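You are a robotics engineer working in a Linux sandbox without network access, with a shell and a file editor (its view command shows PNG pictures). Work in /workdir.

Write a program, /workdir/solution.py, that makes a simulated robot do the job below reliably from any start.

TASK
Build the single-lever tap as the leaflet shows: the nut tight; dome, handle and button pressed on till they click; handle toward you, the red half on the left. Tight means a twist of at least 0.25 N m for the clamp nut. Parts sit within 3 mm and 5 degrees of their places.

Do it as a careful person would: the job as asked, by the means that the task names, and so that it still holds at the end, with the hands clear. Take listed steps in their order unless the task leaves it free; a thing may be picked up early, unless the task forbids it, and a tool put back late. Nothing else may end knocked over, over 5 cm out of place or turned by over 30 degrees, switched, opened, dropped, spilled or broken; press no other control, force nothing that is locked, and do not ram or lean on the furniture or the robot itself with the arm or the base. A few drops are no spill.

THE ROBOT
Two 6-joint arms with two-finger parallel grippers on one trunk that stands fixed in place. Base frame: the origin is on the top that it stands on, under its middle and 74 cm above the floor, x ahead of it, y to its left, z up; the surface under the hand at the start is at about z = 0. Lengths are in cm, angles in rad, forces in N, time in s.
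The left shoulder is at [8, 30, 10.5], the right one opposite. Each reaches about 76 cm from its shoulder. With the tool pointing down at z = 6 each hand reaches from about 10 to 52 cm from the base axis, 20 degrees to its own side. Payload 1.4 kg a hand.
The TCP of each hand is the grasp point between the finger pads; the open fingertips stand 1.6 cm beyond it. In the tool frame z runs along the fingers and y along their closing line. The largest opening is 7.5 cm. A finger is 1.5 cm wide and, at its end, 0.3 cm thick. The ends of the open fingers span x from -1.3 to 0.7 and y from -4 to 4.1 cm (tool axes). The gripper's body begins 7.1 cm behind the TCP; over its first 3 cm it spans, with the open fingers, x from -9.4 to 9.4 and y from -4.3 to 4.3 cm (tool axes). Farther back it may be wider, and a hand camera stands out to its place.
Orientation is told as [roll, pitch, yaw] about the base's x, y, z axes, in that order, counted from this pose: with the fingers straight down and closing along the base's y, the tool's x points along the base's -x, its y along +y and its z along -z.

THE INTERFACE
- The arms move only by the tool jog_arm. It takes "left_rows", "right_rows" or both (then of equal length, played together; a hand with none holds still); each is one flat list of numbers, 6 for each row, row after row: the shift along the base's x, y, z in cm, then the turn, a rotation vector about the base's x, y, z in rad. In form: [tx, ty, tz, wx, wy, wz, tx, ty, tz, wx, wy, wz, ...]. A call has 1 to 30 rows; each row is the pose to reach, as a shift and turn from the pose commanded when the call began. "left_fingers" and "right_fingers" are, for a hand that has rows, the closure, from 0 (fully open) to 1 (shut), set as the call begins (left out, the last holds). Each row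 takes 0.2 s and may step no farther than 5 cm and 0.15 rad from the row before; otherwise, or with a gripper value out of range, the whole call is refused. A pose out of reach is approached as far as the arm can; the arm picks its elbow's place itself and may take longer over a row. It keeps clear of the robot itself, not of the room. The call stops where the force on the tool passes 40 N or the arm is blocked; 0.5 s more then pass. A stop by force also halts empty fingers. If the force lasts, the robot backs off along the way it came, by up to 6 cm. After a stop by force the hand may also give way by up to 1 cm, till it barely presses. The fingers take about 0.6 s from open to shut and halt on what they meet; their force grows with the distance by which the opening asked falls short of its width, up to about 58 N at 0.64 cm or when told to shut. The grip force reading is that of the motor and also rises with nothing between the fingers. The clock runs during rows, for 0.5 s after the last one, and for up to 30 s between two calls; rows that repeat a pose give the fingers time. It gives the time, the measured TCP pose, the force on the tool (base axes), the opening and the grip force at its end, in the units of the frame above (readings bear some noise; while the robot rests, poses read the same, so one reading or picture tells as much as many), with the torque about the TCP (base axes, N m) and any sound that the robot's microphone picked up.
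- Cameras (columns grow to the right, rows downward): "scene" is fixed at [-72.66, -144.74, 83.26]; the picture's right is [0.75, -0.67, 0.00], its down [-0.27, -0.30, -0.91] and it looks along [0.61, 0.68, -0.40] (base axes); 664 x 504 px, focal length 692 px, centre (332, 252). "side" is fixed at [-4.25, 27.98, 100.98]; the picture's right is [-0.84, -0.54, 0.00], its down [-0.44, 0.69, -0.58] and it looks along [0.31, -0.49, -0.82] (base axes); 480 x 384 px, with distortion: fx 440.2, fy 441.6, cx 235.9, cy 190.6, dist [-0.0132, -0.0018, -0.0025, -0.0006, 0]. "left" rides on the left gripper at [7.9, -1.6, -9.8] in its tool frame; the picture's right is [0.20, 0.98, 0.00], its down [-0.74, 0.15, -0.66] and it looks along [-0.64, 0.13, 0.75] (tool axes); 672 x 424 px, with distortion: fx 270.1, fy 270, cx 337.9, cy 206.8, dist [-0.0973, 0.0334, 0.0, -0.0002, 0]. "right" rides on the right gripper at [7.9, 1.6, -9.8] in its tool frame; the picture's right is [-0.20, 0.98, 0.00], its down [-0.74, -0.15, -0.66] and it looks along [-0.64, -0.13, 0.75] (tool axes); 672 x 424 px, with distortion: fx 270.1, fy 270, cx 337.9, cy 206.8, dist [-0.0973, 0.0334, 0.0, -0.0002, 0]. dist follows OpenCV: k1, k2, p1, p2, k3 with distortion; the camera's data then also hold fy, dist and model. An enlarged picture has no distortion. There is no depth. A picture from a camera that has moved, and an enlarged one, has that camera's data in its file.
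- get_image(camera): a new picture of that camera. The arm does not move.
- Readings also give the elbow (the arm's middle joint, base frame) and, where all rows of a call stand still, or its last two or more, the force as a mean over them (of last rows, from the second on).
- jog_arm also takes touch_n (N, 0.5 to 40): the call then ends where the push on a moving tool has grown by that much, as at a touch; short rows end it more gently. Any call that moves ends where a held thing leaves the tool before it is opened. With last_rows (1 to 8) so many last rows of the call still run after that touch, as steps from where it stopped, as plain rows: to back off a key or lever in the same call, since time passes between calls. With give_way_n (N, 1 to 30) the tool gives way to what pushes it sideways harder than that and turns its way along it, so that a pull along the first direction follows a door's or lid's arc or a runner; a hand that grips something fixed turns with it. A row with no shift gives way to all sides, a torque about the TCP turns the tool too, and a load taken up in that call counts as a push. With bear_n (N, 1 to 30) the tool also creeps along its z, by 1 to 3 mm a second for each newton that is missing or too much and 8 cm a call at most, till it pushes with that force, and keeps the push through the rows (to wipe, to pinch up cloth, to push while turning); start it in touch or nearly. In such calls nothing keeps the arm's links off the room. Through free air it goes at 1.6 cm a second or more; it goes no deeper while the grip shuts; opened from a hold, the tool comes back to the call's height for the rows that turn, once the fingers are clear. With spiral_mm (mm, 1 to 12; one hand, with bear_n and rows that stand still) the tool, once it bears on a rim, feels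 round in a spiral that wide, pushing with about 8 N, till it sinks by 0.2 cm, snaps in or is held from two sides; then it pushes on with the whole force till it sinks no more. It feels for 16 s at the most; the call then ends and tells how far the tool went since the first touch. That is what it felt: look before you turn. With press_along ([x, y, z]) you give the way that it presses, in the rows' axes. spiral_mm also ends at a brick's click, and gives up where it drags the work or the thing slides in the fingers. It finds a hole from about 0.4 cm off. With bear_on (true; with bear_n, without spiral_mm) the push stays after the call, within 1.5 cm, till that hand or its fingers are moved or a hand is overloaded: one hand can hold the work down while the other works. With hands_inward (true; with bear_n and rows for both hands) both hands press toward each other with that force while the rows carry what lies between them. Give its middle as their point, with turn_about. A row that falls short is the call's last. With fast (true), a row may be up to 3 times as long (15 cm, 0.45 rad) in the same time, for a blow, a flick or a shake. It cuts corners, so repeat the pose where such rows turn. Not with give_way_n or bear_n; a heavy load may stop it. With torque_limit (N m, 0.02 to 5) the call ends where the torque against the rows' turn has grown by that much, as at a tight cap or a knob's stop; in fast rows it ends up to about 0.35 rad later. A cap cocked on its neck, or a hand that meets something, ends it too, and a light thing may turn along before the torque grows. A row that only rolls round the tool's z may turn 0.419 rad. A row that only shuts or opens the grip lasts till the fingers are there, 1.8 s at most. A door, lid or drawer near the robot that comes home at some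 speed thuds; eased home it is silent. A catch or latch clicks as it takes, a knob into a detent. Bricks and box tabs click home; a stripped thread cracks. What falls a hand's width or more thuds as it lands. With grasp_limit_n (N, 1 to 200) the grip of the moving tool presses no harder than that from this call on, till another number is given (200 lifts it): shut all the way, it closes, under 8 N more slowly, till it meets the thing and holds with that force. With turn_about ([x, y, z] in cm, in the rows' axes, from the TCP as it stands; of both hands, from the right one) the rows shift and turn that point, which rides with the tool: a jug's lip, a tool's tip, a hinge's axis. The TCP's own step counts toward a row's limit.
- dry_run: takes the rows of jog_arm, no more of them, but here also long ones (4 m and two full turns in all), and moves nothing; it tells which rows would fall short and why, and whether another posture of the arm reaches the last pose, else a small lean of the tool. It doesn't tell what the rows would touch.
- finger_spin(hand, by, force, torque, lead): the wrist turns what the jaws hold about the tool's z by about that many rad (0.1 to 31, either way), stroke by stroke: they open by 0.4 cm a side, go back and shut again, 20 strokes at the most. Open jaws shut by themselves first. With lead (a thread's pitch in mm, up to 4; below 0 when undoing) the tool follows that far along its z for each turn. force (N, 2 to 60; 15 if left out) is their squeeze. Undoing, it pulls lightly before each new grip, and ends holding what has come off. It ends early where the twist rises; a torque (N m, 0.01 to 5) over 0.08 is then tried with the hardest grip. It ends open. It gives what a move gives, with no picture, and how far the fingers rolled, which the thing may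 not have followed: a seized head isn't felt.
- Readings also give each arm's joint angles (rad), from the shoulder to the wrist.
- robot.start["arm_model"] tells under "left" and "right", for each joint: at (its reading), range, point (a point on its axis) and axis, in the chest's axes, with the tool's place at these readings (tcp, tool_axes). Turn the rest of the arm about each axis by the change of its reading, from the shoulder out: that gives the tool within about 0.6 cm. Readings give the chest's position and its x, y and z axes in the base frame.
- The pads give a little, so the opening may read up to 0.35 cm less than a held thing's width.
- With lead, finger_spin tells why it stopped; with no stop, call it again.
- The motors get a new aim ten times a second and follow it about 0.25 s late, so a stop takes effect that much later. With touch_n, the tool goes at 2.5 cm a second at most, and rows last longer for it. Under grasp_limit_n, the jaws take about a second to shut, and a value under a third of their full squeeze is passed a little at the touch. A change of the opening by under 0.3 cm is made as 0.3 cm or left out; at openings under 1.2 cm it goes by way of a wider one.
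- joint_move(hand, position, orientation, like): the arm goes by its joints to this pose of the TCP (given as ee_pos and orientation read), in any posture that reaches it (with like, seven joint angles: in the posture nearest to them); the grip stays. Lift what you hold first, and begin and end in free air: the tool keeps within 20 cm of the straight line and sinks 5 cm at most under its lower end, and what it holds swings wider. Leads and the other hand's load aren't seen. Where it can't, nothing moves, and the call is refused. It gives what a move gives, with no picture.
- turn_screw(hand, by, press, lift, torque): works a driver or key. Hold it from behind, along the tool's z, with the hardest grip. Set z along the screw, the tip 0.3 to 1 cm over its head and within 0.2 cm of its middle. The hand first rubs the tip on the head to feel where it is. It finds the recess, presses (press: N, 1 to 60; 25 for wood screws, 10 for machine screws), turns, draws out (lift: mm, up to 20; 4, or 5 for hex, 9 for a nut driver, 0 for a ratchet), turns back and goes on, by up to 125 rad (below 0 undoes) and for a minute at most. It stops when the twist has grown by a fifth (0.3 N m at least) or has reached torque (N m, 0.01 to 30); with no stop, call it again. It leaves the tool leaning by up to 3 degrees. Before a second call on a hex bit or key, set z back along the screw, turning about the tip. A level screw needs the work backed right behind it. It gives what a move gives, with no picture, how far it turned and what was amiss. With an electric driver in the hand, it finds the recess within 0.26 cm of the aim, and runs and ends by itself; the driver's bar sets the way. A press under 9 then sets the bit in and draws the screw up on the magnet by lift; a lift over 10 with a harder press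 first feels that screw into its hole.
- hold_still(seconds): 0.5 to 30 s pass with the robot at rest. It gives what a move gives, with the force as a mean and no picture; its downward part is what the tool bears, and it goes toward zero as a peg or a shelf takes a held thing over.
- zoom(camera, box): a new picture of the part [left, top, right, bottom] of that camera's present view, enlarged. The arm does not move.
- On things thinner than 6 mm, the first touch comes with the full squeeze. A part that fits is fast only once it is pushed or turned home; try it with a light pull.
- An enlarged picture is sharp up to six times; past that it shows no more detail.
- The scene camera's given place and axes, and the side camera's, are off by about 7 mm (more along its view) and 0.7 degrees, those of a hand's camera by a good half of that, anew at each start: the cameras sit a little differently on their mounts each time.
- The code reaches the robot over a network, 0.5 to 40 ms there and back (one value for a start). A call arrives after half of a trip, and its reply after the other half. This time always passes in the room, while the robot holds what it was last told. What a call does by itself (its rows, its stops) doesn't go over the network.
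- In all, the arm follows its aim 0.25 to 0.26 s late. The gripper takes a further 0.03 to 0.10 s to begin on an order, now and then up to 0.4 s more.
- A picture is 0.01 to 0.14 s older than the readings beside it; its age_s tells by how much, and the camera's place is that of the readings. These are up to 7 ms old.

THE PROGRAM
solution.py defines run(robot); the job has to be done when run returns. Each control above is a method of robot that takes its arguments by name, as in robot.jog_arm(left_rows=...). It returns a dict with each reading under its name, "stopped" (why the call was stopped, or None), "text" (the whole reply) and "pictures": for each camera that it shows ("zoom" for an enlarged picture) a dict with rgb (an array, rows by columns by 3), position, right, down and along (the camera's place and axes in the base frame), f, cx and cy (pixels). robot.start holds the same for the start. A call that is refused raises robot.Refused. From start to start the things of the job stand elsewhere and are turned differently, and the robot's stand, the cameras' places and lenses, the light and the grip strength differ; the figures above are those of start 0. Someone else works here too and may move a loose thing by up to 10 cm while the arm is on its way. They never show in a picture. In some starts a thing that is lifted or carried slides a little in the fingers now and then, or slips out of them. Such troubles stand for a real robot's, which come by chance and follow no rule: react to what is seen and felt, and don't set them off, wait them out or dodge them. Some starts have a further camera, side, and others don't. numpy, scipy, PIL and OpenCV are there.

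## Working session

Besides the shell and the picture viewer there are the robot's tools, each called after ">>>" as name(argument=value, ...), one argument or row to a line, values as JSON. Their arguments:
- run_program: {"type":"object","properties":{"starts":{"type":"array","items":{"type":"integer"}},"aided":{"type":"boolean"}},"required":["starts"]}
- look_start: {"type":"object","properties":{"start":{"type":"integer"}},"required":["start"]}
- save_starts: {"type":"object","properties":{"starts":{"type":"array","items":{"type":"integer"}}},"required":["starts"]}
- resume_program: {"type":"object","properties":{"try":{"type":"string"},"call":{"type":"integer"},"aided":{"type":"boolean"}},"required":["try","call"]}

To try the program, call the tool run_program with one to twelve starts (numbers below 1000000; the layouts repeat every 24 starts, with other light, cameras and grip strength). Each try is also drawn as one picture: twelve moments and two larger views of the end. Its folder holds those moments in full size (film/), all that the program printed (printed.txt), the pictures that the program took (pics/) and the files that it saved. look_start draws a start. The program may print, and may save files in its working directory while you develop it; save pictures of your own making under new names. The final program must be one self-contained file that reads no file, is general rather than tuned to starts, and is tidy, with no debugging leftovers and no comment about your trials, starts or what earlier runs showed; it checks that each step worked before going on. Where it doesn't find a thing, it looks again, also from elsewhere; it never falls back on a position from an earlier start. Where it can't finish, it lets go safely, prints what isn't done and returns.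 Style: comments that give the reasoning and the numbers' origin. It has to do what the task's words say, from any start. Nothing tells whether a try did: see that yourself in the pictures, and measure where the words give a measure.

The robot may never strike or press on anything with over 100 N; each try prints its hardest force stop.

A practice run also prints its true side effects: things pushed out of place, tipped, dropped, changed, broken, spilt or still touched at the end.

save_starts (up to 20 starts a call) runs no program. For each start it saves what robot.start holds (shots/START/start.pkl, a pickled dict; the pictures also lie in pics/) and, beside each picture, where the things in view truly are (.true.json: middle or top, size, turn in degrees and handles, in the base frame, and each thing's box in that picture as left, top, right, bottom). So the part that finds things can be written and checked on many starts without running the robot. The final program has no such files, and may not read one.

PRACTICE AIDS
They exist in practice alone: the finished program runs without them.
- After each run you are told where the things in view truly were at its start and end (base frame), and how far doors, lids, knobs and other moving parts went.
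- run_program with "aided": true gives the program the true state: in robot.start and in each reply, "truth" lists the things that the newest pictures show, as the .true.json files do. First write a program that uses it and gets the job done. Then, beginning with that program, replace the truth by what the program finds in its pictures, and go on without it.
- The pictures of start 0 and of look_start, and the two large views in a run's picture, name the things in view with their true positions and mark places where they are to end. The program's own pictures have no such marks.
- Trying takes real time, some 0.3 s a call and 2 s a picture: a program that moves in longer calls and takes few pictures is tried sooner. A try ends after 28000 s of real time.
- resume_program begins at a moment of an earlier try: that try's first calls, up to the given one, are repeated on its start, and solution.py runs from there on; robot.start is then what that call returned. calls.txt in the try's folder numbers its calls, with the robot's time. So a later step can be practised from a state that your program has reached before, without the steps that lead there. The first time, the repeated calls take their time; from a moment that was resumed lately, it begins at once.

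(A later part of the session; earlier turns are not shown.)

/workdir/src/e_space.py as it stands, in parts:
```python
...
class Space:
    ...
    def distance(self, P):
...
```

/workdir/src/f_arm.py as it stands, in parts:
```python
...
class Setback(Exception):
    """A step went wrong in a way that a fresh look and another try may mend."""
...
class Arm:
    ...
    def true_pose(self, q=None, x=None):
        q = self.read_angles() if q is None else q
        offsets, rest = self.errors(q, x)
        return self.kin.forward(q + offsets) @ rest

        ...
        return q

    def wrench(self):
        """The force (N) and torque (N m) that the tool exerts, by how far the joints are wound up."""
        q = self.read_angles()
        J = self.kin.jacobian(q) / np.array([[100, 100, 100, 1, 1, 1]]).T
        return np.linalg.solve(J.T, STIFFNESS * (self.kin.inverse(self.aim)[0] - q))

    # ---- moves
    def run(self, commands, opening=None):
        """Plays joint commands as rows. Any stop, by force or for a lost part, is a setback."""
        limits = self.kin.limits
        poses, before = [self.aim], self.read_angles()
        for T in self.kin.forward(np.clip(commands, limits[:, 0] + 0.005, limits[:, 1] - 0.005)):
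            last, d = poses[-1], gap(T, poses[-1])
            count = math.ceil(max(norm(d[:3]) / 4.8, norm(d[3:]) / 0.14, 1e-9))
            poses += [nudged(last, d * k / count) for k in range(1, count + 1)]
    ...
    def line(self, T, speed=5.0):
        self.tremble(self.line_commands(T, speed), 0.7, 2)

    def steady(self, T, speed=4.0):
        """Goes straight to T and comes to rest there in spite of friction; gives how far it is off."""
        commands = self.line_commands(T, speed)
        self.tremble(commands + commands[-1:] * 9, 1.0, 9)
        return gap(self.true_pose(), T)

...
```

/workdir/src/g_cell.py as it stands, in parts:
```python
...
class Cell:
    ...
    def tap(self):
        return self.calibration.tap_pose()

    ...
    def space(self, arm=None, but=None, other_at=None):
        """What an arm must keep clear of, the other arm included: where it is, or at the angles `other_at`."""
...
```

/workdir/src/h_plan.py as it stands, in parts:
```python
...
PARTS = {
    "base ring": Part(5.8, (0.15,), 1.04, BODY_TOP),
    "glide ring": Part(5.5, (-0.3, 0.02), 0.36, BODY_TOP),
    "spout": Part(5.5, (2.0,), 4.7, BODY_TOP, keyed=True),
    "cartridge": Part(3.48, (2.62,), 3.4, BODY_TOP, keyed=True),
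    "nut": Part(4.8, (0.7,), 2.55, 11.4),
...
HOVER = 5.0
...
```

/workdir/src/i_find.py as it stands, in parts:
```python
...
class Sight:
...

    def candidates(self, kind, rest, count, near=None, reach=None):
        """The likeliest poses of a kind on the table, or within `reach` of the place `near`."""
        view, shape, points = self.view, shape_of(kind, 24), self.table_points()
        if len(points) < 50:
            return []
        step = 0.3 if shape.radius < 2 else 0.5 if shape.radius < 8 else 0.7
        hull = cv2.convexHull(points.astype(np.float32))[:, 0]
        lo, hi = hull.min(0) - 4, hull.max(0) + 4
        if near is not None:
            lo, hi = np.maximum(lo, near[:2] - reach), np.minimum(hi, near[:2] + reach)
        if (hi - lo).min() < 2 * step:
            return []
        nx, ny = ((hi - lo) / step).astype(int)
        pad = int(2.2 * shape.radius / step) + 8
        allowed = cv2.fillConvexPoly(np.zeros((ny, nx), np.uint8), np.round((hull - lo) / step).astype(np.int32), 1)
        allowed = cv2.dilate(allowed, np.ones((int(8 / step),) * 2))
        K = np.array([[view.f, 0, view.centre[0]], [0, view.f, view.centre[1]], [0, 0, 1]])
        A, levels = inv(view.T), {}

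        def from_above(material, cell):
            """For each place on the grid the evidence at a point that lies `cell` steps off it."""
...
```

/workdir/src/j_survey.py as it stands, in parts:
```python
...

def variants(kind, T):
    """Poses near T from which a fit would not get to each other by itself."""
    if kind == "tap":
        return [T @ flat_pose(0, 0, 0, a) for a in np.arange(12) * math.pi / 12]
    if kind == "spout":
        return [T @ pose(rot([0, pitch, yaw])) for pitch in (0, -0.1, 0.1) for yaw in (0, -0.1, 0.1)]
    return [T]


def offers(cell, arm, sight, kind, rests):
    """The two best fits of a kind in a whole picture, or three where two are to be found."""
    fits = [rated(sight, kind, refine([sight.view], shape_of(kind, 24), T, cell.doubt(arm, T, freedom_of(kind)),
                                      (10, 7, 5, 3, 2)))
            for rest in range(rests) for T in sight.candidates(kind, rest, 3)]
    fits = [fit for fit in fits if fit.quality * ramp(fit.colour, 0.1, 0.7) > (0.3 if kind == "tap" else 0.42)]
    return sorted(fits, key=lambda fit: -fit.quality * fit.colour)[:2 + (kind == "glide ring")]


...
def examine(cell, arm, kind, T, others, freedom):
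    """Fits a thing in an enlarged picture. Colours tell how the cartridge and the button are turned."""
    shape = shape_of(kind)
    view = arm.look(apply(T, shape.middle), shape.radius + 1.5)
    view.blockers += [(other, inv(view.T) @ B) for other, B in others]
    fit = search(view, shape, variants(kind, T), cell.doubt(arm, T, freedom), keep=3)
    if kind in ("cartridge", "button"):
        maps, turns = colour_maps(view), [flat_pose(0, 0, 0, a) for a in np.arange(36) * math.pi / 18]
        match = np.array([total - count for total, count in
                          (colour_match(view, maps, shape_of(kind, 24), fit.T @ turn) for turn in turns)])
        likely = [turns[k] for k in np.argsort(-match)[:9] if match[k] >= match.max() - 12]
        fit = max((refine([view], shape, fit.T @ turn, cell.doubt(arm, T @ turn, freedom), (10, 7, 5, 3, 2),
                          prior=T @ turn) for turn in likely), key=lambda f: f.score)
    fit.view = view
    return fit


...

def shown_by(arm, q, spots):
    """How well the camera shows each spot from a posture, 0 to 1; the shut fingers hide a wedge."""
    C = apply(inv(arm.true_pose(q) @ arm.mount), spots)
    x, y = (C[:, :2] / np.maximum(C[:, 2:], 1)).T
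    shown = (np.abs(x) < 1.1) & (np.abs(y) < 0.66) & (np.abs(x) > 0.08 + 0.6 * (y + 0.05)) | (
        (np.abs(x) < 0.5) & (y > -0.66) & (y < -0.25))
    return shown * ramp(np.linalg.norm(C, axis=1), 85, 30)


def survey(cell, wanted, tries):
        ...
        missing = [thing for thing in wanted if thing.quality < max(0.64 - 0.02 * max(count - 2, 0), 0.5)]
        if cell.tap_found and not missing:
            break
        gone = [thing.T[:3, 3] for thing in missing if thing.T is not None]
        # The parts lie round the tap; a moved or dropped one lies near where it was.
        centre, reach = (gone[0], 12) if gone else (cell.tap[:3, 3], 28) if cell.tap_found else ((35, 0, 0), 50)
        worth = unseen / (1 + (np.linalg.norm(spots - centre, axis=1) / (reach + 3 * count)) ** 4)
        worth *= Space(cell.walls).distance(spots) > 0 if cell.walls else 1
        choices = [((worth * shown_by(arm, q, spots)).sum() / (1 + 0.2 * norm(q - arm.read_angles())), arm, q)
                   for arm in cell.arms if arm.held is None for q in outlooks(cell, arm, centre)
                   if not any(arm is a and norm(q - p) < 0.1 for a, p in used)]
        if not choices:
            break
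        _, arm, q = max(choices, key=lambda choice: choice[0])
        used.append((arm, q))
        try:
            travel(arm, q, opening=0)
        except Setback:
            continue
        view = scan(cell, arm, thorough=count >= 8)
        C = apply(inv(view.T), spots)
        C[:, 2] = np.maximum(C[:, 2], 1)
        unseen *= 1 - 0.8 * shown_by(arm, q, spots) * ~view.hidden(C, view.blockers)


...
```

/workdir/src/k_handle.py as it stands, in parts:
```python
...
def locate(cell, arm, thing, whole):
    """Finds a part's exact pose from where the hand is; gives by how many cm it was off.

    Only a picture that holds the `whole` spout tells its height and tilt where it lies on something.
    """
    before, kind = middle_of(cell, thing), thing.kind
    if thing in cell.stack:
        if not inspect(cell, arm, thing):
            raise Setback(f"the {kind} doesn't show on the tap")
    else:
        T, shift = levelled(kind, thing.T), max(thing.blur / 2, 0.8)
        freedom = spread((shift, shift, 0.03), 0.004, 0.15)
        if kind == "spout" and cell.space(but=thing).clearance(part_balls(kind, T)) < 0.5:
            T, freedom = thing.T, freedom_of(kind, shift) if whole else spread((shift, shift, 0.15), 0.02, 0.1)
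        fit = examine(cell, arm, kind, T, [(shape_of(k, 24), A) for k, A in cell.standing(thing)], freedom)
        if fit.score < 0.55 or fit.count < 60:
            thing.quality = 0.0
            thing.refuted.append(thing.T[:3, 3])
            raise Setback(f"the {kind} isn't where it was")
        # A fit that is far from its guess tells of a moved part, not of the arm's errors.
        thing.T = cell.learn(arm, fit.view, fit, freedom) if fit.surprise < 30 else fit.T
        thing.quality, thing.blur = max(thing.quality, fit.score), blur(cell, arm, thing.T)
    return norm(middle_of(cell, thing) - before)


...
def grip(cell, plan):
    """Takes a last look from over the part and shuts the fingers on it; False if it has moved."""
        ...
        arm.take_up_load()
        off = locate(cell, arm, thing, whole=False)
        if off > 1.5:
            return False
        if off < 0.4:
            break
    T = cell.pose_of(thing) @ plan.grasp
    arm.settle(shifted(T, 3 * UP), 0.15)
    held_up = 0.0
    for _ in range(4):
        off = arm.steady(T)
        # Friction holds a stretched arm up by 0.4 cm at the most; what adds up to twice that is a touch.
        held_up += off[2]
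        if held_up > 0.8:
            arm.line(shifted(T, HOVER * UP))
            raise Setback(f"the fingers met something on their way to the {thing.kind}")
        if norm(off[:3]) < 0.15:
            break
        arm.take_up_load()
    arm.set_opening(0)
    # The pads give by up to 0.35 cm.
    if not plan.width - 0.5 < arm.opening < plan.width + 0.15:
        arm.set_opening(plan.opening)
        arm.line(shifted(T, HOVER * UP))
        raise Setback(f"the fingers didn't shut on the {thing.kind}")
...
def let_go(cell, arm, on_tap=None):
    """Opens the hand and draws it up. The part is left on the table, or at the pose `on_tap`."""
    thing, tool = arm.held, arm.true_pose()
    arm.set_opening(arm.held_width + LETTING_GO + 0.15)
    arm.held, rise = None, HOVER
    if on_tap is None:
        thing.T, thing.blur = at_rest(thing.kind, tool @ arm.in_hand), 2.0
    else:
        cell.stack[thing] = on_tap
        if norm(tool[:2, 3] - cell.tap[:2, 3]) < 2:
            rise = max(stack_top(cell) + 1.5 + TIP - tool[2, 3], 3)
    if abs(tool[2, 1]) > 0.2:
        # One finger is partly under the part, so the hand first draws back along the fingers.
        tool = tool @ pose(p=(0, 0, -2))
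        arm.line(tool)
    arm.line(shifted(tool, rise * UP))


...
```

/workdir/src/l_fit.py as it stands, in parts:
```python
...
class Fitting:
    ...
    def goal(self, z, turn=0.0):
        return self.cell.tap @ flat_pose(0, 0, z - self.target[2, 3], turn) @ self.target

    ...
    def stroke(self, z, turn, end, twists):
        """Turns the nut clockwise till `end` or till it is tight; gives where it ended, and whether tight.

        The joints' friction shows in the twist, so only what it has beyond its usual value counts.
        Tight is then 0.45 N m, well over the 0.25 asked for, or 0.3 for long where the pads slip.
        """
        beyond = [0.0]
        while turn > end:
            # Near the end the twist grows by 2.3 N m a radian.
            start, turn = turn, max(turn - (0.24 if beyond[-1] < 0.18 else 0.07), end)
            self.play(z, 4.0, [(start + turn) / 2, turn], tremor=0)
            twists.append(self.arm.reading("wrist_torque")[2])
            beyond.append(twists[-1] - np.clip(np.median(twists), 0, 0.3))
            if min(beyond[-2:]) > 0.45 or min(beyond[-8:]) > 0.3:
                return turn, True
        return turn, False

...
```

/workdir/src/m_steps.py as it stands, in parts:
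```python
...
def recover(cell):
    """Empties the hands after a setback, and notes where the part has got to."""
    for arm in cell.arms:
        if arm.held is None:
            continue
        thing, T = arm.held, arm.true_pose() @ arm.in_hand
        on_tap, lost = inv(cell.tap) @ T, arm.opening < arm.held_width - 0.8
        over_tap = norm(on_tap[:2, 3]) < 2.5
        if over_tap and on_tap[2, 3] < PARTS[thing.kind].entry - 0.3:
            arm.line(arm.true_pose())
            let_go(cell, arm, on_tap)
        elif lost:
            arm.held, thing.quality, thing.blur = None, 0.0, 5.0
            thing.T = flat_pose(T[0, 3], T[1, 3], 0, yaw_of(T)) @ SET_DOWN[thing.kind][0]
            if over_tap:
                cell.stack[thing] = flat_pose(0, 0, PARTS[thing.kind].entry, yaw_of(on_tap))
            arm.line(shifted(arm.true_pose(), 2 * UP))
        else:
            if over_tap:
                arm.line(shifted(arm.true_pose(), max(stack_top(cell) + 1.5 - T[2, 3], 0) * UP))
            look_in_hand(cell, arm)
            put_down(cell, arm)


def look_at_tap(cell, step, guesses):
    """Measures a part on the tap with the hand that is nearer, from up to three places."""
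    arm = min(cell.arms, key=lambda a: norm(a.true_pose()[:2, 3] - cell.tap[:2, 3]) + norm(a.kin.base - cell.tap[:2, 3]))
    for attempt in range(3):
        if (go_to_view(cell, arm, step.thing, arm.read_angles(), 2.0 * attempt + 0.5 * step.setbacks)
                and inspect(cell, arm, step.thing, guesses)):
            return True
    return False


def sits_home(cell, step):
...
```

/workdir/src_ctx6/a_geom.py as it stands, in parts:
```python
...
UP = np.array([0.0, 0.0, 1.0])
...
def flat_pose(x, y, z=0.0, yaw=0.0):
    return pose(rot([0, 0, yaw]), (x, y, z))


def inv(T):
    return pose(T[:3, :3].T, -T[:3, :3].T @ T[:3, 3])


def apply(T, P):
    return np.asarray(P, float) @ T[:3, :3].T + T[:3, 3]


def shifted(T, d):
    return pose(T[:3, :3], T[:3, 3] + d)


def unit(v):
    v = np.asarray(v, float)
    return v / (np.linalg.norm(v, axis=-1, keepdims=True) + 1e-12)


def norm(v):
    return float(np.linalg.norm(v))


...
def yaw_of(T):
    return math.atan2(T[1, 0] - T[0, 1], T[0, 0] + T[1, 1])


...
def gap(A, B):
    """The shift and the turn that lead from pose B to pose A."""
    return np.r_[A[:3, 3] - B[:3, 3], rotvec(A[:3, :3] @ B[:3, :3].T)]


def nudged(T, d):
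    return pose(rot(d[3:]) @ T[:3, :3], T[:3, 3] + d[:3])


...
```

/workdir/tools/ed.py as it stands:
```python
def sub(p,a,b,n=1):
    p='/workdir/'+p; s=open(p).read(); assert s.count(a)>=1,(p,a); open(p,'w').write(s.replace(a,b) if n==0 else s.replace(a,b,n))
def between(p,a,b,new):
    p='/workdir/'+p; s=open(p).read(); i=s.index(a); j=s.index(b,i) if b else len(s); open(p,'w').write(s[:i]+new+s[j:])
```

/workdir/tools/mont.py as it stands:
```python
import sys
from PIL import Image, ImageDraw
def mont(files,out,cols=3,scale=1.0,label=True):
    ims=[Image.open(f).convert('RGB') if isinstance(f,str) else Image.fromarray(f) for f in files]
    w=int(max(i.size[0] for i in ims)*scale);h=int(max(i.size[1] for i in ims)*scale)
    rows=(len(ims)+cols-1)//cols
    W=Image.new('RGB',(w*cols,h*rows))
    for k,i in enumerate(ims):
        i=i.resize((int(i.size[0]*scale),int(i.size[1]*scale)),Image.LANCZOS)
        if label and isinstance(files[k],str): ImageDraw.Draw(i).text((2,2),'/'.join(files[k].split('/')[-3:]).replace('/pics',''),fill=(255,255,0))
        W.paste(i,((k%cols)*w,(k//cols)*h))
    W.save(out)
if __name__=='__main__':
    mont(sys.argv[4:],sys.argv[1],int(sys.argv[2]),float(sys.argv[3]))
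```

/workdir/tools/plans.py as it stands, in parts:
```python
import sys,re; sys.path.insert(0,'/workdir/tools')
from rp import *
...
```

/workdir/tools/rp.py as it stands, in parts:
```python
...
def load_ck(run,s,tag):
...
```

```bash
cd /workdir; cat > /tmp/e1.py <<'EOF'
import sys; sys.path.insert(0,'/workdir/tools')
from ed import *
# dome
sub('src/k_handle.py','''        if fit.score < 0.55 or fit.count < 60:
''','''        # Chrome that mirrors the table shows under half of its edges; a fit to nothing scores up to 0.3.
        if fit.score < (0.4 if fit.surprise < 12 else 0.55) or fit.count < 60:
''')
# survey occlusion
sub('src/j_survey.py','''def shown_by(arm, q, spots):
    """How well the camera shows each spot from a posture, 0 to 1; the shut fingers hide a wedge."""
    C = apply(inv(arm.true_pose(q) @ arm.mount), spots)
    x, y = (C[:, :2] / np.maximum(C[:, 2:], 1)).T
    shown = (np.abs(x) < 1.1) & (np.abs(y) < 0.66) & (np.abs(x) > 0.08 + 0.6 * (y + 0.05)) | (
        (np.abs(x) < 0.5) & (y > -0.66) & (y < -0.25))
    return''','''def shown_by(arm, q, spots, space):
    """How well the camera shows each spot from a posture, 0 to 1.

    The shut fingers hide a wedge, and what stands in the space hides what lies behind it.
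    """
    camera = arm.true_pose(q) @ arm.mount
    C = apply(inv(camera), spots)
    x, y = (C[:, :2] / np.maximum(C[:, 2:], 1)).T
    shown = (np.abs(x) < 1.1) & (np.abs(y) < 0.66) & (np.abs(x) > 0.08 + 0.6 * (y + 0.05)) | (
        (np.abs(x) < 0.5) & (y > -0.66) & (y < -0.25))
    sight_lines = spots[shown, None] + unit(camera[:3, 3] - spots[shown])[:, None] * np.arange(3, 19, 3)[:, None]
    shown[shown] = space.distance(sight_lines).min(1) > 1
    return''')
sub('src/j_survey.py','''        choices = [((worth * shown_by(arm, q, spots)).sum()''','''        space = cell.space(but=missing[0] if gone else None)
        choices = [((worth * shown_by(arm, q, spots, space)).sum()''')
sub('src/j_survey.py','''shown_by(arm, q, spots) * ~view''','''shown_by(arm, q, spots, space) * ~view''')
# nut
sub('src/l_fit.py','''        Tight is then 0.45 N m, well over the 0.25 asked for, or 0.3 for long where the pads slip.
        """
        beyond = [0.0]
''','''        Tight is then 0.45 N m, well over the 0.25 asked for, or a lasting 0.3 where the pads slip.
        """
        beyond = [0.0] * 3
''')
sub('src/l_fit.py','''            if min(beyond[-2:]) > 0.45 or min(beyond[-8:]) > 0.3:
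                return turn, True
''','''            if min(beyond[-2:]) > 0.45 or np.median(beyond[-4:]) > 0.3:
                return turn, True
            if norm(gap(self.place, self.goal(z))[:2]) > 0.6:
                # Slipping pads walk off the nut sideways, so they need a new grip.
                return turn, sorted(beyond[-6:])[-2] > 0.3
''')
sub('src/m_steps.py','''        over_tap = norm(on_tap[:2, 3]) < 2.5
        if over_tap and on_tap[2, 3] < PARTS[thing.kind].entry - 0.3:
            arm.line(arm.true_pose())
            let_go(cell, arm, on_tap)''','''        # No loose part lies within the tap's board.
        over_tap = norm(on_tap[:2, 3]) < 5
        if over_tap and on_tap[2, 3] < PARTS[thing.kind].entry - 0.3:
            arm.line(arm.true_pose())
            let_go(cell, arm, flat_pose(0, 0, on_tap[2, 3], yaw_of(on_tap)))''')
sub('src/k_handle.py','if norm(tool[:2, 3] - cell.tap[:2, 3]) < 2:','if norm(tool[:2, 3] - cell.tap[:2, 3]) < 4:')
# unused
between('src/f_arm.py','    def wrench(self):','    # ---- moves','')
sub('src/i_find.py','''    def candidates(self, kind, rest, count, near=None, reach=None):
        """The likeliest poses of a kind on the table, or within `reach` of the place `near`."""''','''    def candidates(self, kind, rest, count):
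        """The likeliest poses of a kind on the table."""''')
sub('src/i_find.py','''        if near is not None:
            lo, hi = np.maximum(lo, near[:2] - reach), np.minimum(hi, near[:2] + reach)
        if (hi - lo).min() < 2 * step:
            return []
''','')
EOF
python /tmp/e1.py; grep -n "wrench" exp/dev.py src/*; cat tools/plans.py; cat tools/sv.py | head -40; cat tools/lib.py; sed -n '/class Kinematics/,$p' src/a_geom.py
```

```text
import sys,re; sys.path.insert(0,'/workdir/tools')
from rp import *
TAPS=json.load(open('/workdir/tools/taps.json'))
def make(s):
    if os.path.exists(f'/workdir/runs/018_start{s}'):
        cell=load_ck('018',s,'survey')['cell']; cell.chance=np.random.default_rng(0)
        for t in cell.things:
            if t.T is None: t.T=[true_pose_of(u) for u in saved_truth(s) if KINDS[u['name']]==t.kind][0]
        if not cell.walls: cell.calibration.x[-1]=TAPS[str(s)][2]
    else:
        cell=Cell(FakeRobot(load_start(s))); cell.things=[]
        for t in saved_truth(s):
            th=Thing(KINDS[t['name']]); th.T=true_pose_of(t); th.quality=1; cell.things.append(th)
        cell.calibration.x[-3:]=TAPS[str(s)]; cell.tap_found=True
    L=[t for t in cell.things if t.kind=='leaflet'][0]
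    rear = apply(inv(cell.tap) @ L.T, [(-19.3, -21, 0), (-19.3, 21, 0)])[:, 0].min()
    cell.walls = [cuboid((rear - 100, -200, -10), (rear + 3, 200, 200), cell.tap)]
    return cell
if __name__=='__main__':
  for s in map(int,sys.argv[1:]):
    cell=make(s); out=[]; t0=time.time(); steps=[Step(*row) for row in STEPS]
    for step in steps:
        L=[t for t in cell.loose() if t.kind==step.kind]
        th=step.thing=min(L,key=lambda t:norm(t.T[:2,3]-cell.tap[:2,3])); txt=step.kind[:4]+':'
        for k in range(4):
            p=plan_fitting(cell,th,step)
            if p.cost==math.inf: txt+='NONE'; break
            txt+='%s%.1f(%.2f%s)'%(p.arm.name[0],p.cost,tilt_of(-p.grasp) if p.final else tilt_of(-th.T@p.grasp),'n' if p.opening-p.width<1 else '')
            if p.final: break
            th.T=p.target; txt+='>[%d,%d]'%tuple(p.target[:2,3])
        cell.stack[th]=step.home(); out.append(txt)
        if step.kind=='cartridge' or step.kind=='button': out.append('sw[%s]'%' '.join('%.1f'%plan_on_tap(cell,steps[2],steps[2].home(a),True).cost for a in (-.5,.1,.5)))
    out.append('h%.1f'%plan_on_tap(cell,steps[7],steps[7].home(.2),True).cost)
    print(s,'%.0fs'%(time.time()-t0),' '.join(out),flush=True)
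import sys; sys.path.insert(0,'/workdir/tools')
from lib import *
def load_survey(s):
    f=sorted(glob.glob(f'/workdir/runs/*_start{s}/survey.pkl'))[-1]
    return pickle.load(open(f,'rb'))
if __name__=='__main__':
    s=int(sys.argv[1]); st,log=load_survey(s)
    ims=[p['rgb'][::-1,::-1] for c,t,p,r in log if t==sys.argv[2]]
    print([(c,t) for c,t,p,r in log])
    H,W=ims[0].shape[:2]; cols=3
    while len(ims)%cols: ims.append(ims[0]*0)
    M=np.vstack([np.hstack(ims[i:i+cols]) for i in range(0,len(ims),cols)])
    Image.fromarray(M).save('/tmp/m.png')
src=open('/workdir/exp/dev.py').read()
exec(src[src.index('KINDS='):src.index('def show_truth')])
class FakeRobot:
    def __init__(s,start): s.start=start
def survey_views(s,tags='AB',cal=True):
    """yields (cell, arm, tag, view) with the cell's readings set to those of the picture"""
    st,log=load_survey(s); cell=Cell(FakeRobot(st))
    for a in cell.arms: a.fit_mount(st['pictures'][a.name])
    for c,t,p,r in log:
        if t not in tags: continue
        cell.readings=r; arm=cell.arms[c=='right']; T=arm.true_pose(); cell.calibration.fade(arm,1.)
        cell.robot.get_image=lambda camera,p=p: dict(pictures={camera:p},text='')
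        yield cell,arm,t,arm.look()
import glob,json,pickle,sys,os,time
for _p in sorted(glob.glob('/workdir/src/*.py')):
    exec(compile(open(_p).read(),_p,'exec'))
sys.path.insert(0,'/workdir/tools')
from mont import mont
from PIL import Image
np.set_printoptions(precision=3,suppress=True,linewidth=170)
def load_start(s): return pickle.load(open(f'/workdir/shots/{s}/start.pkl','rb'))
def load_truth(s):
    T={}
    for f in glob.glob(f'/workdir/shots/{s}/pics/*.true.json'):
        for t in json.load(open(f))['things']: T[(t['name'],tuple(t['centre']))]=t
    return list(T.values())
def load_pic(f):
    d=json.load(open(f[:-4]+'.json')); d['rgb']=np.array(Image.open(f).convert('RGB')); return d
class Kinematics:
    """Closed-form kinematics of one arm, with lengths taken from robot.start["arm_model"].

    Joints: base turn, shoulder, elbow, wrist pitch, wrist swing, roll. The last two axes
    meet in a point that stays in the arm's upright plane, which gives the closed form.
    """
    JOINTS = [0, 1, 3, 4, 5, 6]

    def __init__(self, model, chest):
        at = np.array(model["at"])[self.JOINTS]
        pts = np.array(model["point"])[self.JOINTS] + chest
        axes = unit(np.array(model["axis"])[self.JOINTS])
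        self.limits = np.array(model["range"])[self.JOINTS]
        tool = pose(Rotation.from_matrix(np.array(model["tool_axes"]).T).as_matrix(), np.add(model["tcp"], chest))
        self.base = pts[0, :2]
        self.sign = float(np.sign(axes[0, 2]))
        self.shoulder = np.array([norm(pts[1, :2] - self.base), pts[1, 2]])
        self.upper, self.fore = norm(pts[2] - pts[1]), norm(pts[3] - pts[2])
        fore = pts[3] - pts[2]
        self.fore_bend = at[1] + at[2] - math.atan2(norm(fore[:2]), fore[2])
        wrist = pts[5] + axes[5] * ((pts[4] - pts[5]) @ axes[5])
        self.link = norm(wrist - pts[3])
        self.wrist_in_tool = apply(inv(tool), wrist)

    def chain(self, q):
        """For joint angles (..., 6): the tool's pose, and the places of shoulder, elbow, wrist
        pitch, wrist centre and the swing motor's far end."""
        q0, q1, q2, q3, q4, q5 = np.moveaxis(np.asarray(q, float), -1, 0)[..., None]
        heading, swing, roll = self.sign * q0, self.sign * (math.pi / 2 - q4), self.sign * q5
        out = np.concatenate([np.cos(heading), np.sin(heading), 0 * heading], -1)

        def ray(angle):
            return np.sin(angle) * out + np.cos(angle) * UP
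        shoulder = np.append(self.base, self.shoulder[1]) + self.shoulder[0] * out
        elbow = shoulder + self.upper * ray(q1)
        wrist = elbow + self.fore * ray(q1 + q2 - self.fore_bend)
        link, x0 = ray(q1 + q2 + q3), ray(q1 + q2 + q3 + math.pi / 2)
        centre = wrist + self.link * link
        z = np.cos(swing) * link + np.sin(swing) * np.cross(UP, out)
        x = np.cos(roll) * x0 + np.sin(roll) * np.cross(z, x0)
        T = np.zeros(z.shape[:-1] + (4, 4))
        T[..., :3, :3] = np.stack([x, np.cross(z, x), z], -1)
        T[..., :3, 3], T[..., 3, 3] = centre - T[..., :3, :3] @ self.wrist_in_tool, 1
        return T, np.stack([shoulder, elbow, wrist, centre, centre - 7 * x0], -2)

    def forward(self, q):
        return self.chain(q)[0]

    def jacobian(self, q):
        """Shift (cm) and turn of the tool for each radian of each joint."""
        T = self.forward(q + 1e-5 * np.eye(7, 6))
        return np.array([gap(A, T[6]) for A in T[:6]]).T / 1e-5

    def weight_torques(self, q):
        """What the arm's own weight (kg, rough figures for an arm of this size) asks of each joint."""
        T, points = self.chain(q + 1e-5 * np.eye(7, 6))
        energy = 0.0981 * (points[:, :4, 2] @ [0.65, 1.15, 0.7, 0.65] + 0.7 * (T[:, 2] @ [-3, 0, -9, 1]))
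        return (energy[6] - energy[:6]) / 1e-5

    def inverse(self, T):
        """Elbow-up joint angles for poses (..., 4, 4), and their least distance from a limit."""
        R, s = T[..., :3, :3], self.sign
        w = T[..., :3, 3] + R @ self.wrist_in_tool
        d = w[..., :2] - self.base
        heading = np.arctan2(d[..., 1], d[..., 0])
        out = np.stack([np.cos(heading), np.sin(heading), 0 * heading], -1)
        side = np.stack([-np.sin(heading), np.cos(heading), 0 * heading], -1)
        z = R[..., :, 2]
        swing = np.arcsin(np.clip((z * side).sum(-1), -1, 1))
        pitch = np.arctan2((z * out).sum(-1), z[..., 2]) % (2 * math.pi)
        r = np.hypot(d[..., 0], d[..., 1]) - self.link * np.sin(pitch) - self.shoulder[0]
        h = w[..., 2] - self.link * np.cos(pitch) - self.shoulder[1]
        c = (r * r + h * h - self.upper ** 2 - self.fore ** 2) / (2 * self.upper * self.fore)
        bend = np.arccos(np.clip(c, -1, 1))
        q1 = np.arctan2(r, h) - np.arctan2(self.fore * np.sin(bend), self.upper + self.fore * np.cos(bend))
        q2 = bend + self.fore_bend
        x0 = np.cos(pitch)[..., None] * out - np.sin(pitch)[..., None] * UP
        roll = np.arctan2((R[..., :, 0] * np.cross(z, x0)).sum(-1), (R[..., :, 0] * x0).sum(-1))
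        q = np.stack([s * heading, q1, q2, pitch - q1 - q2, math.pi / 2 - s * swing, s * roll], -1)
        margin = np.minimum(q - self.limits[:, 0], self.limits[:, 1] - q).min(-1)
        # A stretched elbow is a limit too: there the tool can't be moved outward.
        return q, np.minimum(margin, np.where(c < 1, bend - 0.3, 0.7 - c))
```

```bash
cd /workdir; sed -n '/===== advance spout/,$p' runs/023_start5/out.txt | grep -v "TRUE\|offers\|SCAN" | cut -c1-170 | head -120
```

```text
[113 151s] ===== advance spout
[113 151s] plan spout left cost 7.2 VIA lean 1.32 open 3.9 at [64.36 30.99] target [ 22.4  -15.74   2.75   2.52]
[113 151s] plan spout left cost 7.2 VIA lean 1.32 open 3.9 at [64.36 30.99] target [ 22.4  -15.74   2.75   2.52]
[115 163s] view spout left [50.22 39.83 12.52] lean 0.37
[117 163s]    fit spout score 0.66 n 225 surprise 3 [-0.52 -0.47 -0.19 -5.   -3.67 -2.63] LOCATE o78
[117 163s] located spout off 0.40 [63.87 30.58  1.98]
[117 163s] plan spout left cost 7.3 VIA lean 1.32 open 3.9 at [63.87 30.58] target [ 22.4  -15.74   2.75   2.52]
[117 163s] GRIP spout left cost 7.3 VIA lean 1.32 open 3.9 at [63.87 30.58] target [ 22.4  -15.74   2.75   2.52]
[119 169s]   steady [-0.02 -0.02  0.02  0.04  0.07  0.08]
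[120 169s]    fit spout score 0.88 n 220 surprise 6 [-0.97  0.51  0.73  1.38  1.   -1.08] LOCATE o79
[120 169s] located spout off 1.00 [63.   31.05  2.06]
[121 172s]   steady [ 0.04 -0.15 -0.06 -0.02  0.08 -0.03]
[122 172s]    fit spout score 0.81 n 217 surprise 11 [ 0.    0.01 -0.57 -0.43  0.09  0.49] LOCATE o80
[122 172s] located spout off 0.99 [62.99 31.05  2.73]
[123 175s]   steady [-0.05  0.17  0.06 -0.06 -0.29 -0.06]
[124 175s]    fit spout score 0.83 n 202 surprise 2 [ 0.01  0.07 -0.11 -0.13 -0.06  0.07] LOCATE o81
[124 175s] located spout off 0.06 [62.99 31.12  2.74]
[125 178s]   steady [-0.03  0.04 -0.1  -0.05  0.08  0.06]
[126 182s]   steady [-0.02 -0.   -0.06 -0.05  0.15 -0.09]
[127 183s] gripped True 2.02 52.3 [-0.23  0.68  1.37  0.63  1.06 -0.83] [ 0.05 -0.06  0.02  0.09 -0.08  0.14]
[128 187s]   steady [-0.63 -0.04 -1.51 -0.06  2.93  0.48]
[129 187s]    fit spout score 0.60 n 153 surprise 2 [ 0.05 -0.09 -0.18 -0.37  0.62 -0.04]  o82
[129 187s]    fit spout score 0.32 n 221 surprise 0 [-0.    0.   -0.05  0.14  0.19 -0.01]  o83
[129 187s] PUT_DOWN spout
[131 194s]    fit spout score 0.71 n 151 surprise 1 [ 0.   -0.1   0.01 -0.3   0.49 -0.25]  o84
[131 194s]    fit spout score 0.72 n 149 surprise 0 [-0.02 -0.06  0.02  0.11 -0.54 -0.31]  o85
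[132 197s]   steady [ 0.35  0.97  0.37  1.95 -1.57 -0.72]
[133 200s]   steady [ 0.02 -0.   -0.09 -0.03  0.03  0.08]
[134 203s]   steady [ 0.02 -0.03 -0.09  0.03 -0.19  0.09]
[135 206s]   steady [-0.   -0.12  0.17 -0.19 -0.16 -0.07]
[136 208s]   steady [ 0.04 -0.38  0.57 -1.22 -0.28  0.  ]
[136 208s] LET_GO spout [ 22.44 -16.12   3.28]
[138 212s] plan spout left cost 4.6 VIA lean 0.86 open 3.9 at [ 22.44 -16.12] target [ 22.4  -15.62   0.94   2.09]
[138 212s] plan spout left cost 4.6 VIA lean 0.86 open 3.9 at [ 22.44 -16.12] target [ 22.4  -15.62   0.94   2.09]
[139 217s] view spout left [15.12 -2.41 14.24] lean 0.43
[141 217s]    fit spout score 0.68 n 220 surprise 1 [-0.78  0.03 -0.   -0.01  0.    0.04] LOCATE o87
[141 217s] located spout off 1.30 [ 21.74 -16.18   2.75]
[141 217s] plan spout left cost 4.9 VIA lean 0.86 open 3.9 at [ 21.74 -16.18] target [ 22.4  -15.62   0.94   2.09]
[141 217s] GRIP spout left cost 4.9 VIA lean 0.86 open 3.9 at [ 21.74 -16.18] target [ 22.4  -15.62   0.94   2.09]
[143 224s]   steady [ 0.37 -0.93  1.09 -2.13 -0.71  1.68]
[144 224s]    fit spout score 0.68 n 241 surprise 1 [ 0.45 -0.32  0.09 -0.12 -0.06  0.18] LOCATE o88
[144 224s] located spout off 1.57 [ 22.15 -16.45   2.75]
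[144 224s] gripped False 3.89 0.1 [ 1.11  0.06  2.22 -0.03  1.29  0.37] 
[144 224s] plan spout left cost 4.7 VIA lean 0.86 open 3.9 at [ 22.15 -16.45] target [ 22.4  -15.62   0.94   2.09]
[144 224s] GRIP spout left cost 4.7 VIA lean 0.86 open 3.9 at [ 22.15 -16.45] target [ 22.4  -15.62   0.94   2.09]
[146 230s]   steady [-0.09  0.   -0.06 -0.14  0.28  0.04]
[147 230s]    fit spout score 0.69 n 197 surprise 0 [ 0.04 -0.18 -0.01 -0.01 -0.   -0.75] LOCATE o89
[147 230s] located spout off 1.57 [ 22.19 -16.63   2.75]
[147 230s] gripped False 3.89 0.0 [1.05 0.15 2.03 0.28 1.15 0.39] 
[147 230s] plan spout left cost 4.9 VIA lean 0.86 open 3.9 at [ 22.19 -16.63] target [ 22.4  -15.62   0.94   2.09]
[147 230s] GRIP spout left cost 4.9 VIA lean 0.86 open 3.9 at [ 22.19 -16.63] target [ 22.4  -15.62   0.94   2.09]
[149 236s]   steady [-0.02  0.07  0.04  0.22 -0.2  -0.1 ]
[150 236s]    fit spout score 0.79 n 224 surprise 1 [-0.2   0.28  0.11 -0.1  -0.06 -0.51] LOCATE o90
[150 236s] located spout off 0.36 [ 21.99 -16.33   2.76]
[151 239s]   steady [ 0.11 -0.12  0.1  -0.4   0.03  0.13]
[152 242s]   steady [-0.09  0.03 -0.06  0.   -0.1  -0.1 ]
[153 245s]   steady [ 0.01 -0.13  0.31 -0.52 -0.22 -0.13]
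[154 248s]   steady [ 0.07 -0.14  0.32 -0.54  0.09  0.02]
[155 250s]   steady [ 0.01 -0.15  0.28 -0.59 -0.31 -0.13]
[156 252s] SETBACK the fingers met something on their way to the spout
[156 252s] plan spout left cost 5.1 VIA lean 0.86 open 3.9 at [ 21.99 -16.33] target [ 22.4  -15.62   0.94   2.09]
[156 252s] plan spout left cost 5.5 VIA lean 0.94 open 3.9 at [ 21.99 -16.33] target [41.62 11.6   0.94  2.62]
[157 259s] view spout left [19.84 -4.3  13.19] lean 0.12
[159 259s]    fit spout score 0.71 n 275 surprise 0 [-0.18  0.15 -0.   -0.02  0.02 -0.04] LOCATE o92
[159 259s] located spout off 0.82 [ 21.8  -16.19   2.75]
[159 259s] plan spout left cost 5.2 VIA lean 0.86 open 3.9 at [ 21.8  -16.19] target [ 22.4  -15.62   0.94   2.09]
[159 259s] GRIP spout left cost 5.2 VIA lean 0.86 open 3.9 at [ 21.8  -16.19] target [ 22.4  -15.62   0.94   2.09]
[161 267s]   steady [-0.07  0.31 -0.7   1.22  0.04 -0.03]
[162 267s]    fit spout score 0.74 n 175 surprise 1 [ 0.29 -0.43  0.05 -0.02 -0.04  0.22] LOCATE o93
[162 267s] located spout off 0.96 [ 22.07 -16.6    2.75]
[163 270s]   steady [-0.01 -0.03  0.02 -0.26 -0.03  0.02]
[164 270s]    fit spout score 0.77 n 235 surprise 1 [-0.05  0.3   0.07 -0.05 -0.03 -0.4 ] LOCATE o94
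[164 270s] located spout off 0.34 [ 22.01 -16.29   2.76]
[165 273s]   steady [-0.02 -0.03  0.06  0.03 -0.09  0.04]
[166 276s]   steady [ 0.01 -0.09  0.28 -0.34 -0.04 -0.17]
[167 279s]   steady [ 0.05 -0.13  0.27 -0.49 -0.21  0.06]
[168 281s]   steady [ 0.05 -0.13  0.26 -0.41  0.01 -0.07]
[169 283s] SETBACK the fingers met something on their way to the spout
[169 283s] plan spout left cost 5.4 VIA lean 0.86 open 3.9 at [ 22.01 -16.29] target [ 22.4  -15.62   0.94   2.09]
[169 283s] plan spout left cost 5.0 VIA lean 0.86 open 3.9 at [ 22.01 -16.29] target [ 22.4  -15.62   0.94   2.09]
[170 290s] view spout left [20.03 -4.19 13.35] lean 0.11
[172 290s]    fit spout score 0.71 n 262 surprise 0 [-0.2   0.11  0.01 -0.01  0.04  0.17] LOCATE o96
[172 290s] located spout off 0.83 [ 21.82 -16.19   2.75]
[172 290s] plan spout left cost 5.4 VIA lean 0.94 open 3.9 at [ 21.82 -16.19] target [41.62 11.6   0.94  2.62]
[172 290s] GRIP spout left cost 5.4 VIA lean 0.94 open 3.9 at [ 21.82 -16.19] target [41.62 11.6   0.94  2.62]
[174 297s]   steady [-0.02  0.24 -0.4   0.84  0.16  0.13]
[175 297s]    fit spout score 0.76 n 154 surprise 0 [ 0.23 -0.39  0.01 -0.02 -0.    1.17] LOCATE o97
[175 297s] located spout off 0.94 [ 22.03 -16.57   2.75]
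[176 300s]   steady [-0.09 -0.05 -0.15 -0.08  0.03 -0.35]
[177 300s]    fit spout score 0.74 n 187 surprise 0 [-0.11  0.03  0.02 -0.02 -0.   -0.6 ] LOCATE o98
[177 300s] located spout off 0.08 [ 21.93 -16.54   2.75]
[178 303s]   steady [ 0.04  0.09  0.06  0.25 -0.18  0.26]
[179 307s]   steady [-0.03 -0.    0.34 -0.06  0.17 -0.03]
[180 309s]   steady [-0.03 -0.02  0.33 -0.28  0.26  0.22]
[181 312s]   steady [-0.02 -0.02  0.32 -0.1   0.21  0.01]
[182 313s] SETBACK the fingers met something on their way to the spout
[182 313s] plan spout left cost 6.2 VIA lean 0.86 open 3.9 at [ 21.93 -16.54] target [ 22.4  -15.62   0.94   2.09]
[182 313s] plan spout left cost 6.3 VIA lean 0.86 open 3.9 at [ 21.93 -16.54] target [ 22.4  -15.62   0.94   2.09]
[183 318s] view spout left [17.06  0.95  9.38] lean 0.63
[185 318s]    fit spout score 0.74 n 250 surprise 0 [-0.03 -0.31 -0.02  0.04  0.03 -1.42] LOCATE o100
[185 318s] located spout off 0.77 [ 21.89 -16.84   2.74]
[185 318s] plan spout left cost 6.4 VIA lean 0.94 open 3.9 at [ 21.89 -16.84] target [41.62 11.6   0.94  2.62]
[185 318s] GRIP spout left cost 6.4 VIA lean 0.94 open 3.9 at [ 21.89 -16.84] target [41.62 11.6   0.94  2.62]
[187 325s]   steady [ 0.13  0.   -0.65  0.46 -0.44  0.07]
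[188 325s]    fit spout score 0.76 n 177 surprise 0 [ 0.02  0.4  -0.01 -0.01  0.01  1.8 ] LOCATE o101
[188 325s] located spout off 0.80 [ 21.91 -16.45   2.75]
[189 328s]   steady [-0.01 -0.01 -0.01  0.05 -0.08 -0.07]
[190 328s]    fit spout score 0.77 n 185 surprise 0 [ 0.06  0.02 -0.   -0.03 -0.01 -0.27] LOCATE o102
[190 328s] located spout off 0.10 [ 21.97 -16.42   2.75]
[191 331s]   steady [ 0.04  0.02 -0.    0.08  0.07  0.15]
[192 334s]   steady [ 0.02  0.02  0.37 -0.32  0.07 -0.09]
[193 337s]   steady [-0.02 -0.01  0.37 -0.32  0.34  0.04]
[194 340s]   steady [-0.08 -0.02  0.35 -0.46  0.23 -0.07]
[195 341s] SETBACK the fingers met something on their way to the spout
[195 341s] plan spout left cost 7.1 VIA lean 0.86 open 3.9 at [ 21.97 -16.42] target [ 22.4  -15.62   0.94   2.09]
[195 341s] plan spout left cost 6.5 VIA lean 0.94 open 3.9 at [ 21.97 -16.42] target [41.62 11.6   0.94  2.62]
[196 346s] view spout left [16.89 -1.15 11.04] lean 0.37
[198 346s]    fit spout score 0.65 n 232 surprise 0 [-0.15 -0.08 -0.02  0.   -0.03  0.72] LOCATE o104
[198 346s] located spout off 0.29 [ 21.82 -16.5    2.74]
[198 346s] plan spout left cost 7.0 VIA lean 0.86 open 3.9 at [ 21.82 -16.5 ] target [ 22.4  -15.62   0.94   2.09]
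```

```bash
cd /workdir; cat > /tmp/e2.py <<'EOF'
import sys; sys.path.insert(0,'/workdir/tools')
from ed import *
between('src/j_survey.py','def variants(kind, T):','def offers','''def variants(kind, T, freedom):
    """Poses near T from which a fit would not get to each other by itself."""
    if kind == "tap":
        return [T @ flat_pose(0, 0, 0, a) for a in np.arange(12) * math.pi / 12]
    if kind == "spout":
        # The tube is striped by what it mirrors, so its turn is tried in steps of 0.5 cm at the nose.
        slopes = np.arange(-2, 3) * 0.05 if freedom[3, 3] > 0.05 ** 2 else [0]
        return [nudged(T, np.r_[0, 0, 0, slope * unit(np.cross(UP, T[:3, 0])) + turn * UP])
                for slope in slopes for turn in np.arange(-4, 5) * 0.03]
    return [T]


''')
sub('src/j_survey.py','variants(kind, T), cell.doubt','variants(kind, T, freedom), cell.doubt')
between('src/k_handle.py','    held_up = 0.0\n','        if norm(off[:3]) < 0.15:','''    for attempt in range(3):
        off = arm.steady(T)
        # Friction holds a stretched arm up by 0.4 cm at the most, and a fingertip may brush the table.
        if off[2] > (0.5 if attempt else 0.9):
            arm.line(shifted(T, HOVER * UP))
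            raise Setback(f"the fingers met something on their way to the {thing.kind}")
''')
EOF
python /tmp/e2.py; sed -n 1,75p src/a_geom.py | grep -n "def \|return" | head -40; for s in 0 8; do echo "## $s"; sed -n '/===== advance spout/,$p' runs/023_start$s/out.txt | grep -v "offers\|SCAN" | cut -c1-170 | head -24; done
```

```text
16:def rot(v):
17:    return Rotation.from_rotvec(v).as_matrix()
20:def rotvec(R):
21:    return Rotation.from_matrix(R).as_rotvec()
24:def pose(R=None, p=(0, 0, 0)):
29:    return T
32:def flat_pose(x, y, z=0.0, yaw=0.0):
33:    return pose(rot([0, 0, yaw]), (x, y, z))
36:def inv(T):
37:    return pose(T[:3, :3].T, -T[:3, :3].T @ T[:3, 3])
40:def apply(T, P):
41:    return np.asarray(P, float) @ T[:3, :3].T + T[:3, 3]
44:def shifted(T, d):
45:    return pose(T[:3, :3], T[:3, 3] + d)
48:def unit(v):
50:    return v / (np.linalg.norm(v, axis=-1, keepdims=True) + 1e-12)
53:def norm(v):
54:    return float(np.linalg.norm(v))
57:def wrap(a):
58:    return (a + math.pi) % (2 * math.pi) - math.pi
61:def yaw_of(T):
62:    return math.atan2(T[1, 0] - T[0, 1], T[0, 0] + T[1, 1])
65:def tool_pose(p, yaw=0.0, lean=0.0):
67:    return pose(rot([0, 0, yaw]) @ rot([0, -lean, 0]) @ TOOL_DOWN, p)
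70:def blend(A, B, t):
71:    return nudged(A, t * gap(B, A))
74:def gap(A, B):
## 0
[86 129s] ===== advance spout
[86 129s] plan spout left cost inf final lean 0.30 open 7.3 at [44.29 20.86] target [0.   0.   3.35 0.  ]
[86 129s] plan spout left cost inf final lean 0.30 open 7.3 at [44.29 20.86] target [0.   0.   3.35 0.  ]
[88 137s] view spout left [43.8  14.49 14.99] lean 0.30
[90 137s]    fit spout score 0.76 n 244 surprise 0 [ 0.02  0.11 -0.03 -0.29  0.1  -0.34] LOCATE o57
[90 137s] located spout off 0.06 [43.3  22.12  1.62]
[90 137s]    TRUE tap spout [48.3, 15.0, 2.0] yaw 94.0 tilt 90 [-1.7, 5.6]
[90 137s] plan spout left cost inf final lean 0.30 open 7.3 at [43.3  22.12] target [0.   0.   3.35 0.  ]
[90 137s] SETBACK no hand can get at the spout
[90 137s] plan spout left cost inf final lean 0.30 open 7.3 at [43.3  22.12] target [0.   0.   3.35 0.  ]
[90 137s] plan spout left cost inf final lean 0.30 open 7.3 at [43.3  22.12] target [0.   0.   3.35 0.  ]
[91 139s] view spout left [42.95 15.39 13.86] lean 0.30
[93 139s]    fit spout score 0.80 n 239 surprise 0 [-0.    0.05 -0.02  0.69 -2.39 -0.6 ] LOCATE o59
[93 139s] located spout off 0.10 [43.35 22.27  1.67]
[93 139s]    TRUE tap spout [48.3, 15.0, 2.0] yaw 94.0 tilt 90 [-1.7, 5.6]
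[93 139s] plan spout left cost inf final lean 0.30 open 7.3 at [43.35 22.27] target [0.   0.   3.35 0.  ]
[93 139s] SETBACK no hand can get at the spout
[93 139s] plan spout left cost inf final lean 0.30 open 7.3 at [43.35 22.27] target [0.   0.   3.35 0.  ]
[93 139s] plan spout left cost inf final lean 0.30 open 7.3 at [43.35 22.27] target [0.   0.   3.35 0.  ]
[94 141s] view spout left [42.96 15.53 13.89] lean 0.30
[96 141s]    fit spout score 0.83 n 237 surprise 3 [-0.06  0.09 -0.03  6.46 -2.67  4.98] LOCATE o61
[96 141s] located spout off 0.14 [43.25 22.27  1.65]
[96 141s]    TRUE tap spout [48.3, 15.0, 2.0] yaw 94.0 tilt 90 [-1.7, 5.6]
[96 141s] plan spout left cost inf final lean 0.30 open 7.3 at [43.25 22.27] target [0.   0.   3.35 0.  ]
## 8
[103 140s] ===== advance spout
[103 140s] plan spout left cost inf final lean 0.30 open 7.3 at [75.38 25.6 ] target [0.   0.   3.35 0.  ]
[103 140s] plan spout left cost inf final lean 0.30 open 7.3 at [75.38 25.6 ] target [0.   0.   3.35 0.  ]
[104 145s] view spout left [59.07 35.4  11.22] lean 0.64
[106 145s]    fit spout score 0.90 n 167 surprise 0 [-0.06 -0.04  0.02 -0.14  0.16 -0.2 ] LOCATE o67
[106 145s] located spout off 0.05 [74.51 25.27  2.33]
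[106 145s]    TRUE tap spout [65.6, 30.3, 2.6] yaw -61.0 tilt 90 [-0.3, 5.5]
[106 145s] plan spout left cost inf final lean 0.30 open 7.3 at [74.51 25.27] target [0.   0.   3.35 0.  ]
[106 145s] SETBACK no hand can get at the spout
[106 145s] plan spout left cost inf final lean 0.30 open 7.3 at [74.51 25.27] target [0.   0.   3.35 0.  ]
[106 145s] plan spout left cost inf final lean 0.30 open 7.3 at [74.51 25.27] target [0.   0.   3.35 0.  ]
[107 149s] view spout left [58.34 35.29 10.54] lean 0.63
[109 149s]    fit spout score 0.82 n 159 surprise 0 [ 0.01 -0.07 -0.   -0.49  0.31 -0.19] LOCATE o69
[109 149s] located spout off 0.04 [74.57 25.37  2.38]
[109 149s]    TRUE tap spout [65.6, 30.3, 2.6] yaw -61.0 tilt 90 [-0.3, 5.5]
[109 149s] plan spout left cost inf final lean 0.30 open 7.3 at [74.57 25.37] target [0.   0.   3.35 0.  ]
[109 149s] SETBACK no hand can get at the spout
[109 149s] plan spout left cost inf final lean 0.30 open 7.3 at [74.57 25.37] target [0.   0.   3.35 0.  ]
[109 149s] plan spout left cost inf final lean 0.30 open 7.3 at [74.57 25.37] target [0.   0.   3.35 0.  ]
[110 153s] view spout left [58.24 35.36 10.53] lean 0.63
[112 153s]    fit spout score 0.79 n 163 surprise 0 [-0.01 -0.13  0.16  0.39 -1.14 -0.44] LOCATE o71
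[112 153s] located spout off 0.06 [74.55 25.37  2.41]
[112 153s]    TRUE tap spout [65.6, 30.3, 2.6] yaw -61.0 tilt 90 [-0.3, 5.5]
[112 153s] plan spout left cost inf final lean 0.30 open 7.3 at [74.55 25.37] target [0.   0.   3.35 0.  ]
```

```bash
cd /workdir; cat tools/ov.py; python tools/ov.py 023 2 1 0:56 0:57 8:66 8:67; python - <<'EOF'
import sys; sys.path.insert(0,'/workdir/tools')
from rp import *
for s in (0,8):
    cell=load_ck('023',s,'p3')['cell']
    print(s,cell.tap[:2,3],yaw_of(cell.tap))
    for t in cell.things: print('  ',t.kind,t.T[:3,3],'%.2f'%t.quality, t.T[:3,:3].round(2).tolist() if t.kind=='spout' else '%.2f'%yaw_of(t.T))
EOF
```

```text
import sys,glob; sys.path.insert(0,'/workdir/tools')
from mont import mont
run=sys.argv[1]; fs=[]
for a in sys.argv[4:]:
    s,o=a.split(':'); fs+=glob.glob(f'/workdir/runs/{run}_start{s}/o{int(o):03d}_*.jpg')
mont(fs,'/tmp/m.png',int(sys.argv[2]),float(sys.argv[3]))
0 [ 37.407 -25.634] 3.1392955422365496
   base ring [ 28.564 -24.267  -0.007] 1.00 0.04
   glide ring [16.42  -3.766  1.616] 1.00 0.05
   spout [44.29  20.863  2.464] 0.91 [[0.02, -0.01, 1.0], [-0.99, 0.12, 0.02], [-0.12, -0.99, -0.01]]
   cartridge [ 57.735 -49.411   0.   ] 0.91 -0.52
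   nut [ 22.96  -36.027   0.   ] 0.73 0.18
   dome [ 26.103 -64.358   0.   ] 0.91 -0.01
   handle [ 24.958 -48.259   0.   ] 0.83 0.67
   button [ 41.726 -34.351   0.   ] 0.99 2.98
   peg board [41.446 -1.384  0.   ] 0.81 1.45
   ribbed board [17.477  0.709  0.   ] 0.81 1.36
   leaflet [ 51.709 -20.761   0.   ] 1.00 -3.13
   glide ring [18.54   5.303  1.6  ] 0.87 -0.02
8 [37.297 19.307] 2.3527849715743336
   base ring [52.877 19.922 -0.   ] 1.00 0.00
   glide ring [37.028 42.273  1.605] 1.00 -0.02
   spout [75.376 25.596  2.288] 0.71 [[-0.51, -0.0, -0.86], [0.86, 0.01, -0.51], [0.01, -1.0, -0.0]]
   cartridge [26.468  5.277  0.   ] 0.96 -0.39
   nut [41.299 14.457  0.   ] 0.74 0.01
   dome [16.53  13.604  0.   ] 0.80 -0.02
   handle [41.53  32.512  0.   ] 0.81 -2.28
   button [18.643 -7.184  0.   ] 0.99 1.78
   peg board [62.368 29.06   0.   ] 0.76 0.90
   ribbed board [38.292 46.644  0.   ] 0.82 1.28
   leaflet [48.075  4.756  0.   ] 1.00 2.36
   glide ring [39.565 51.048  1.6  ] 0.78 -0.03
```

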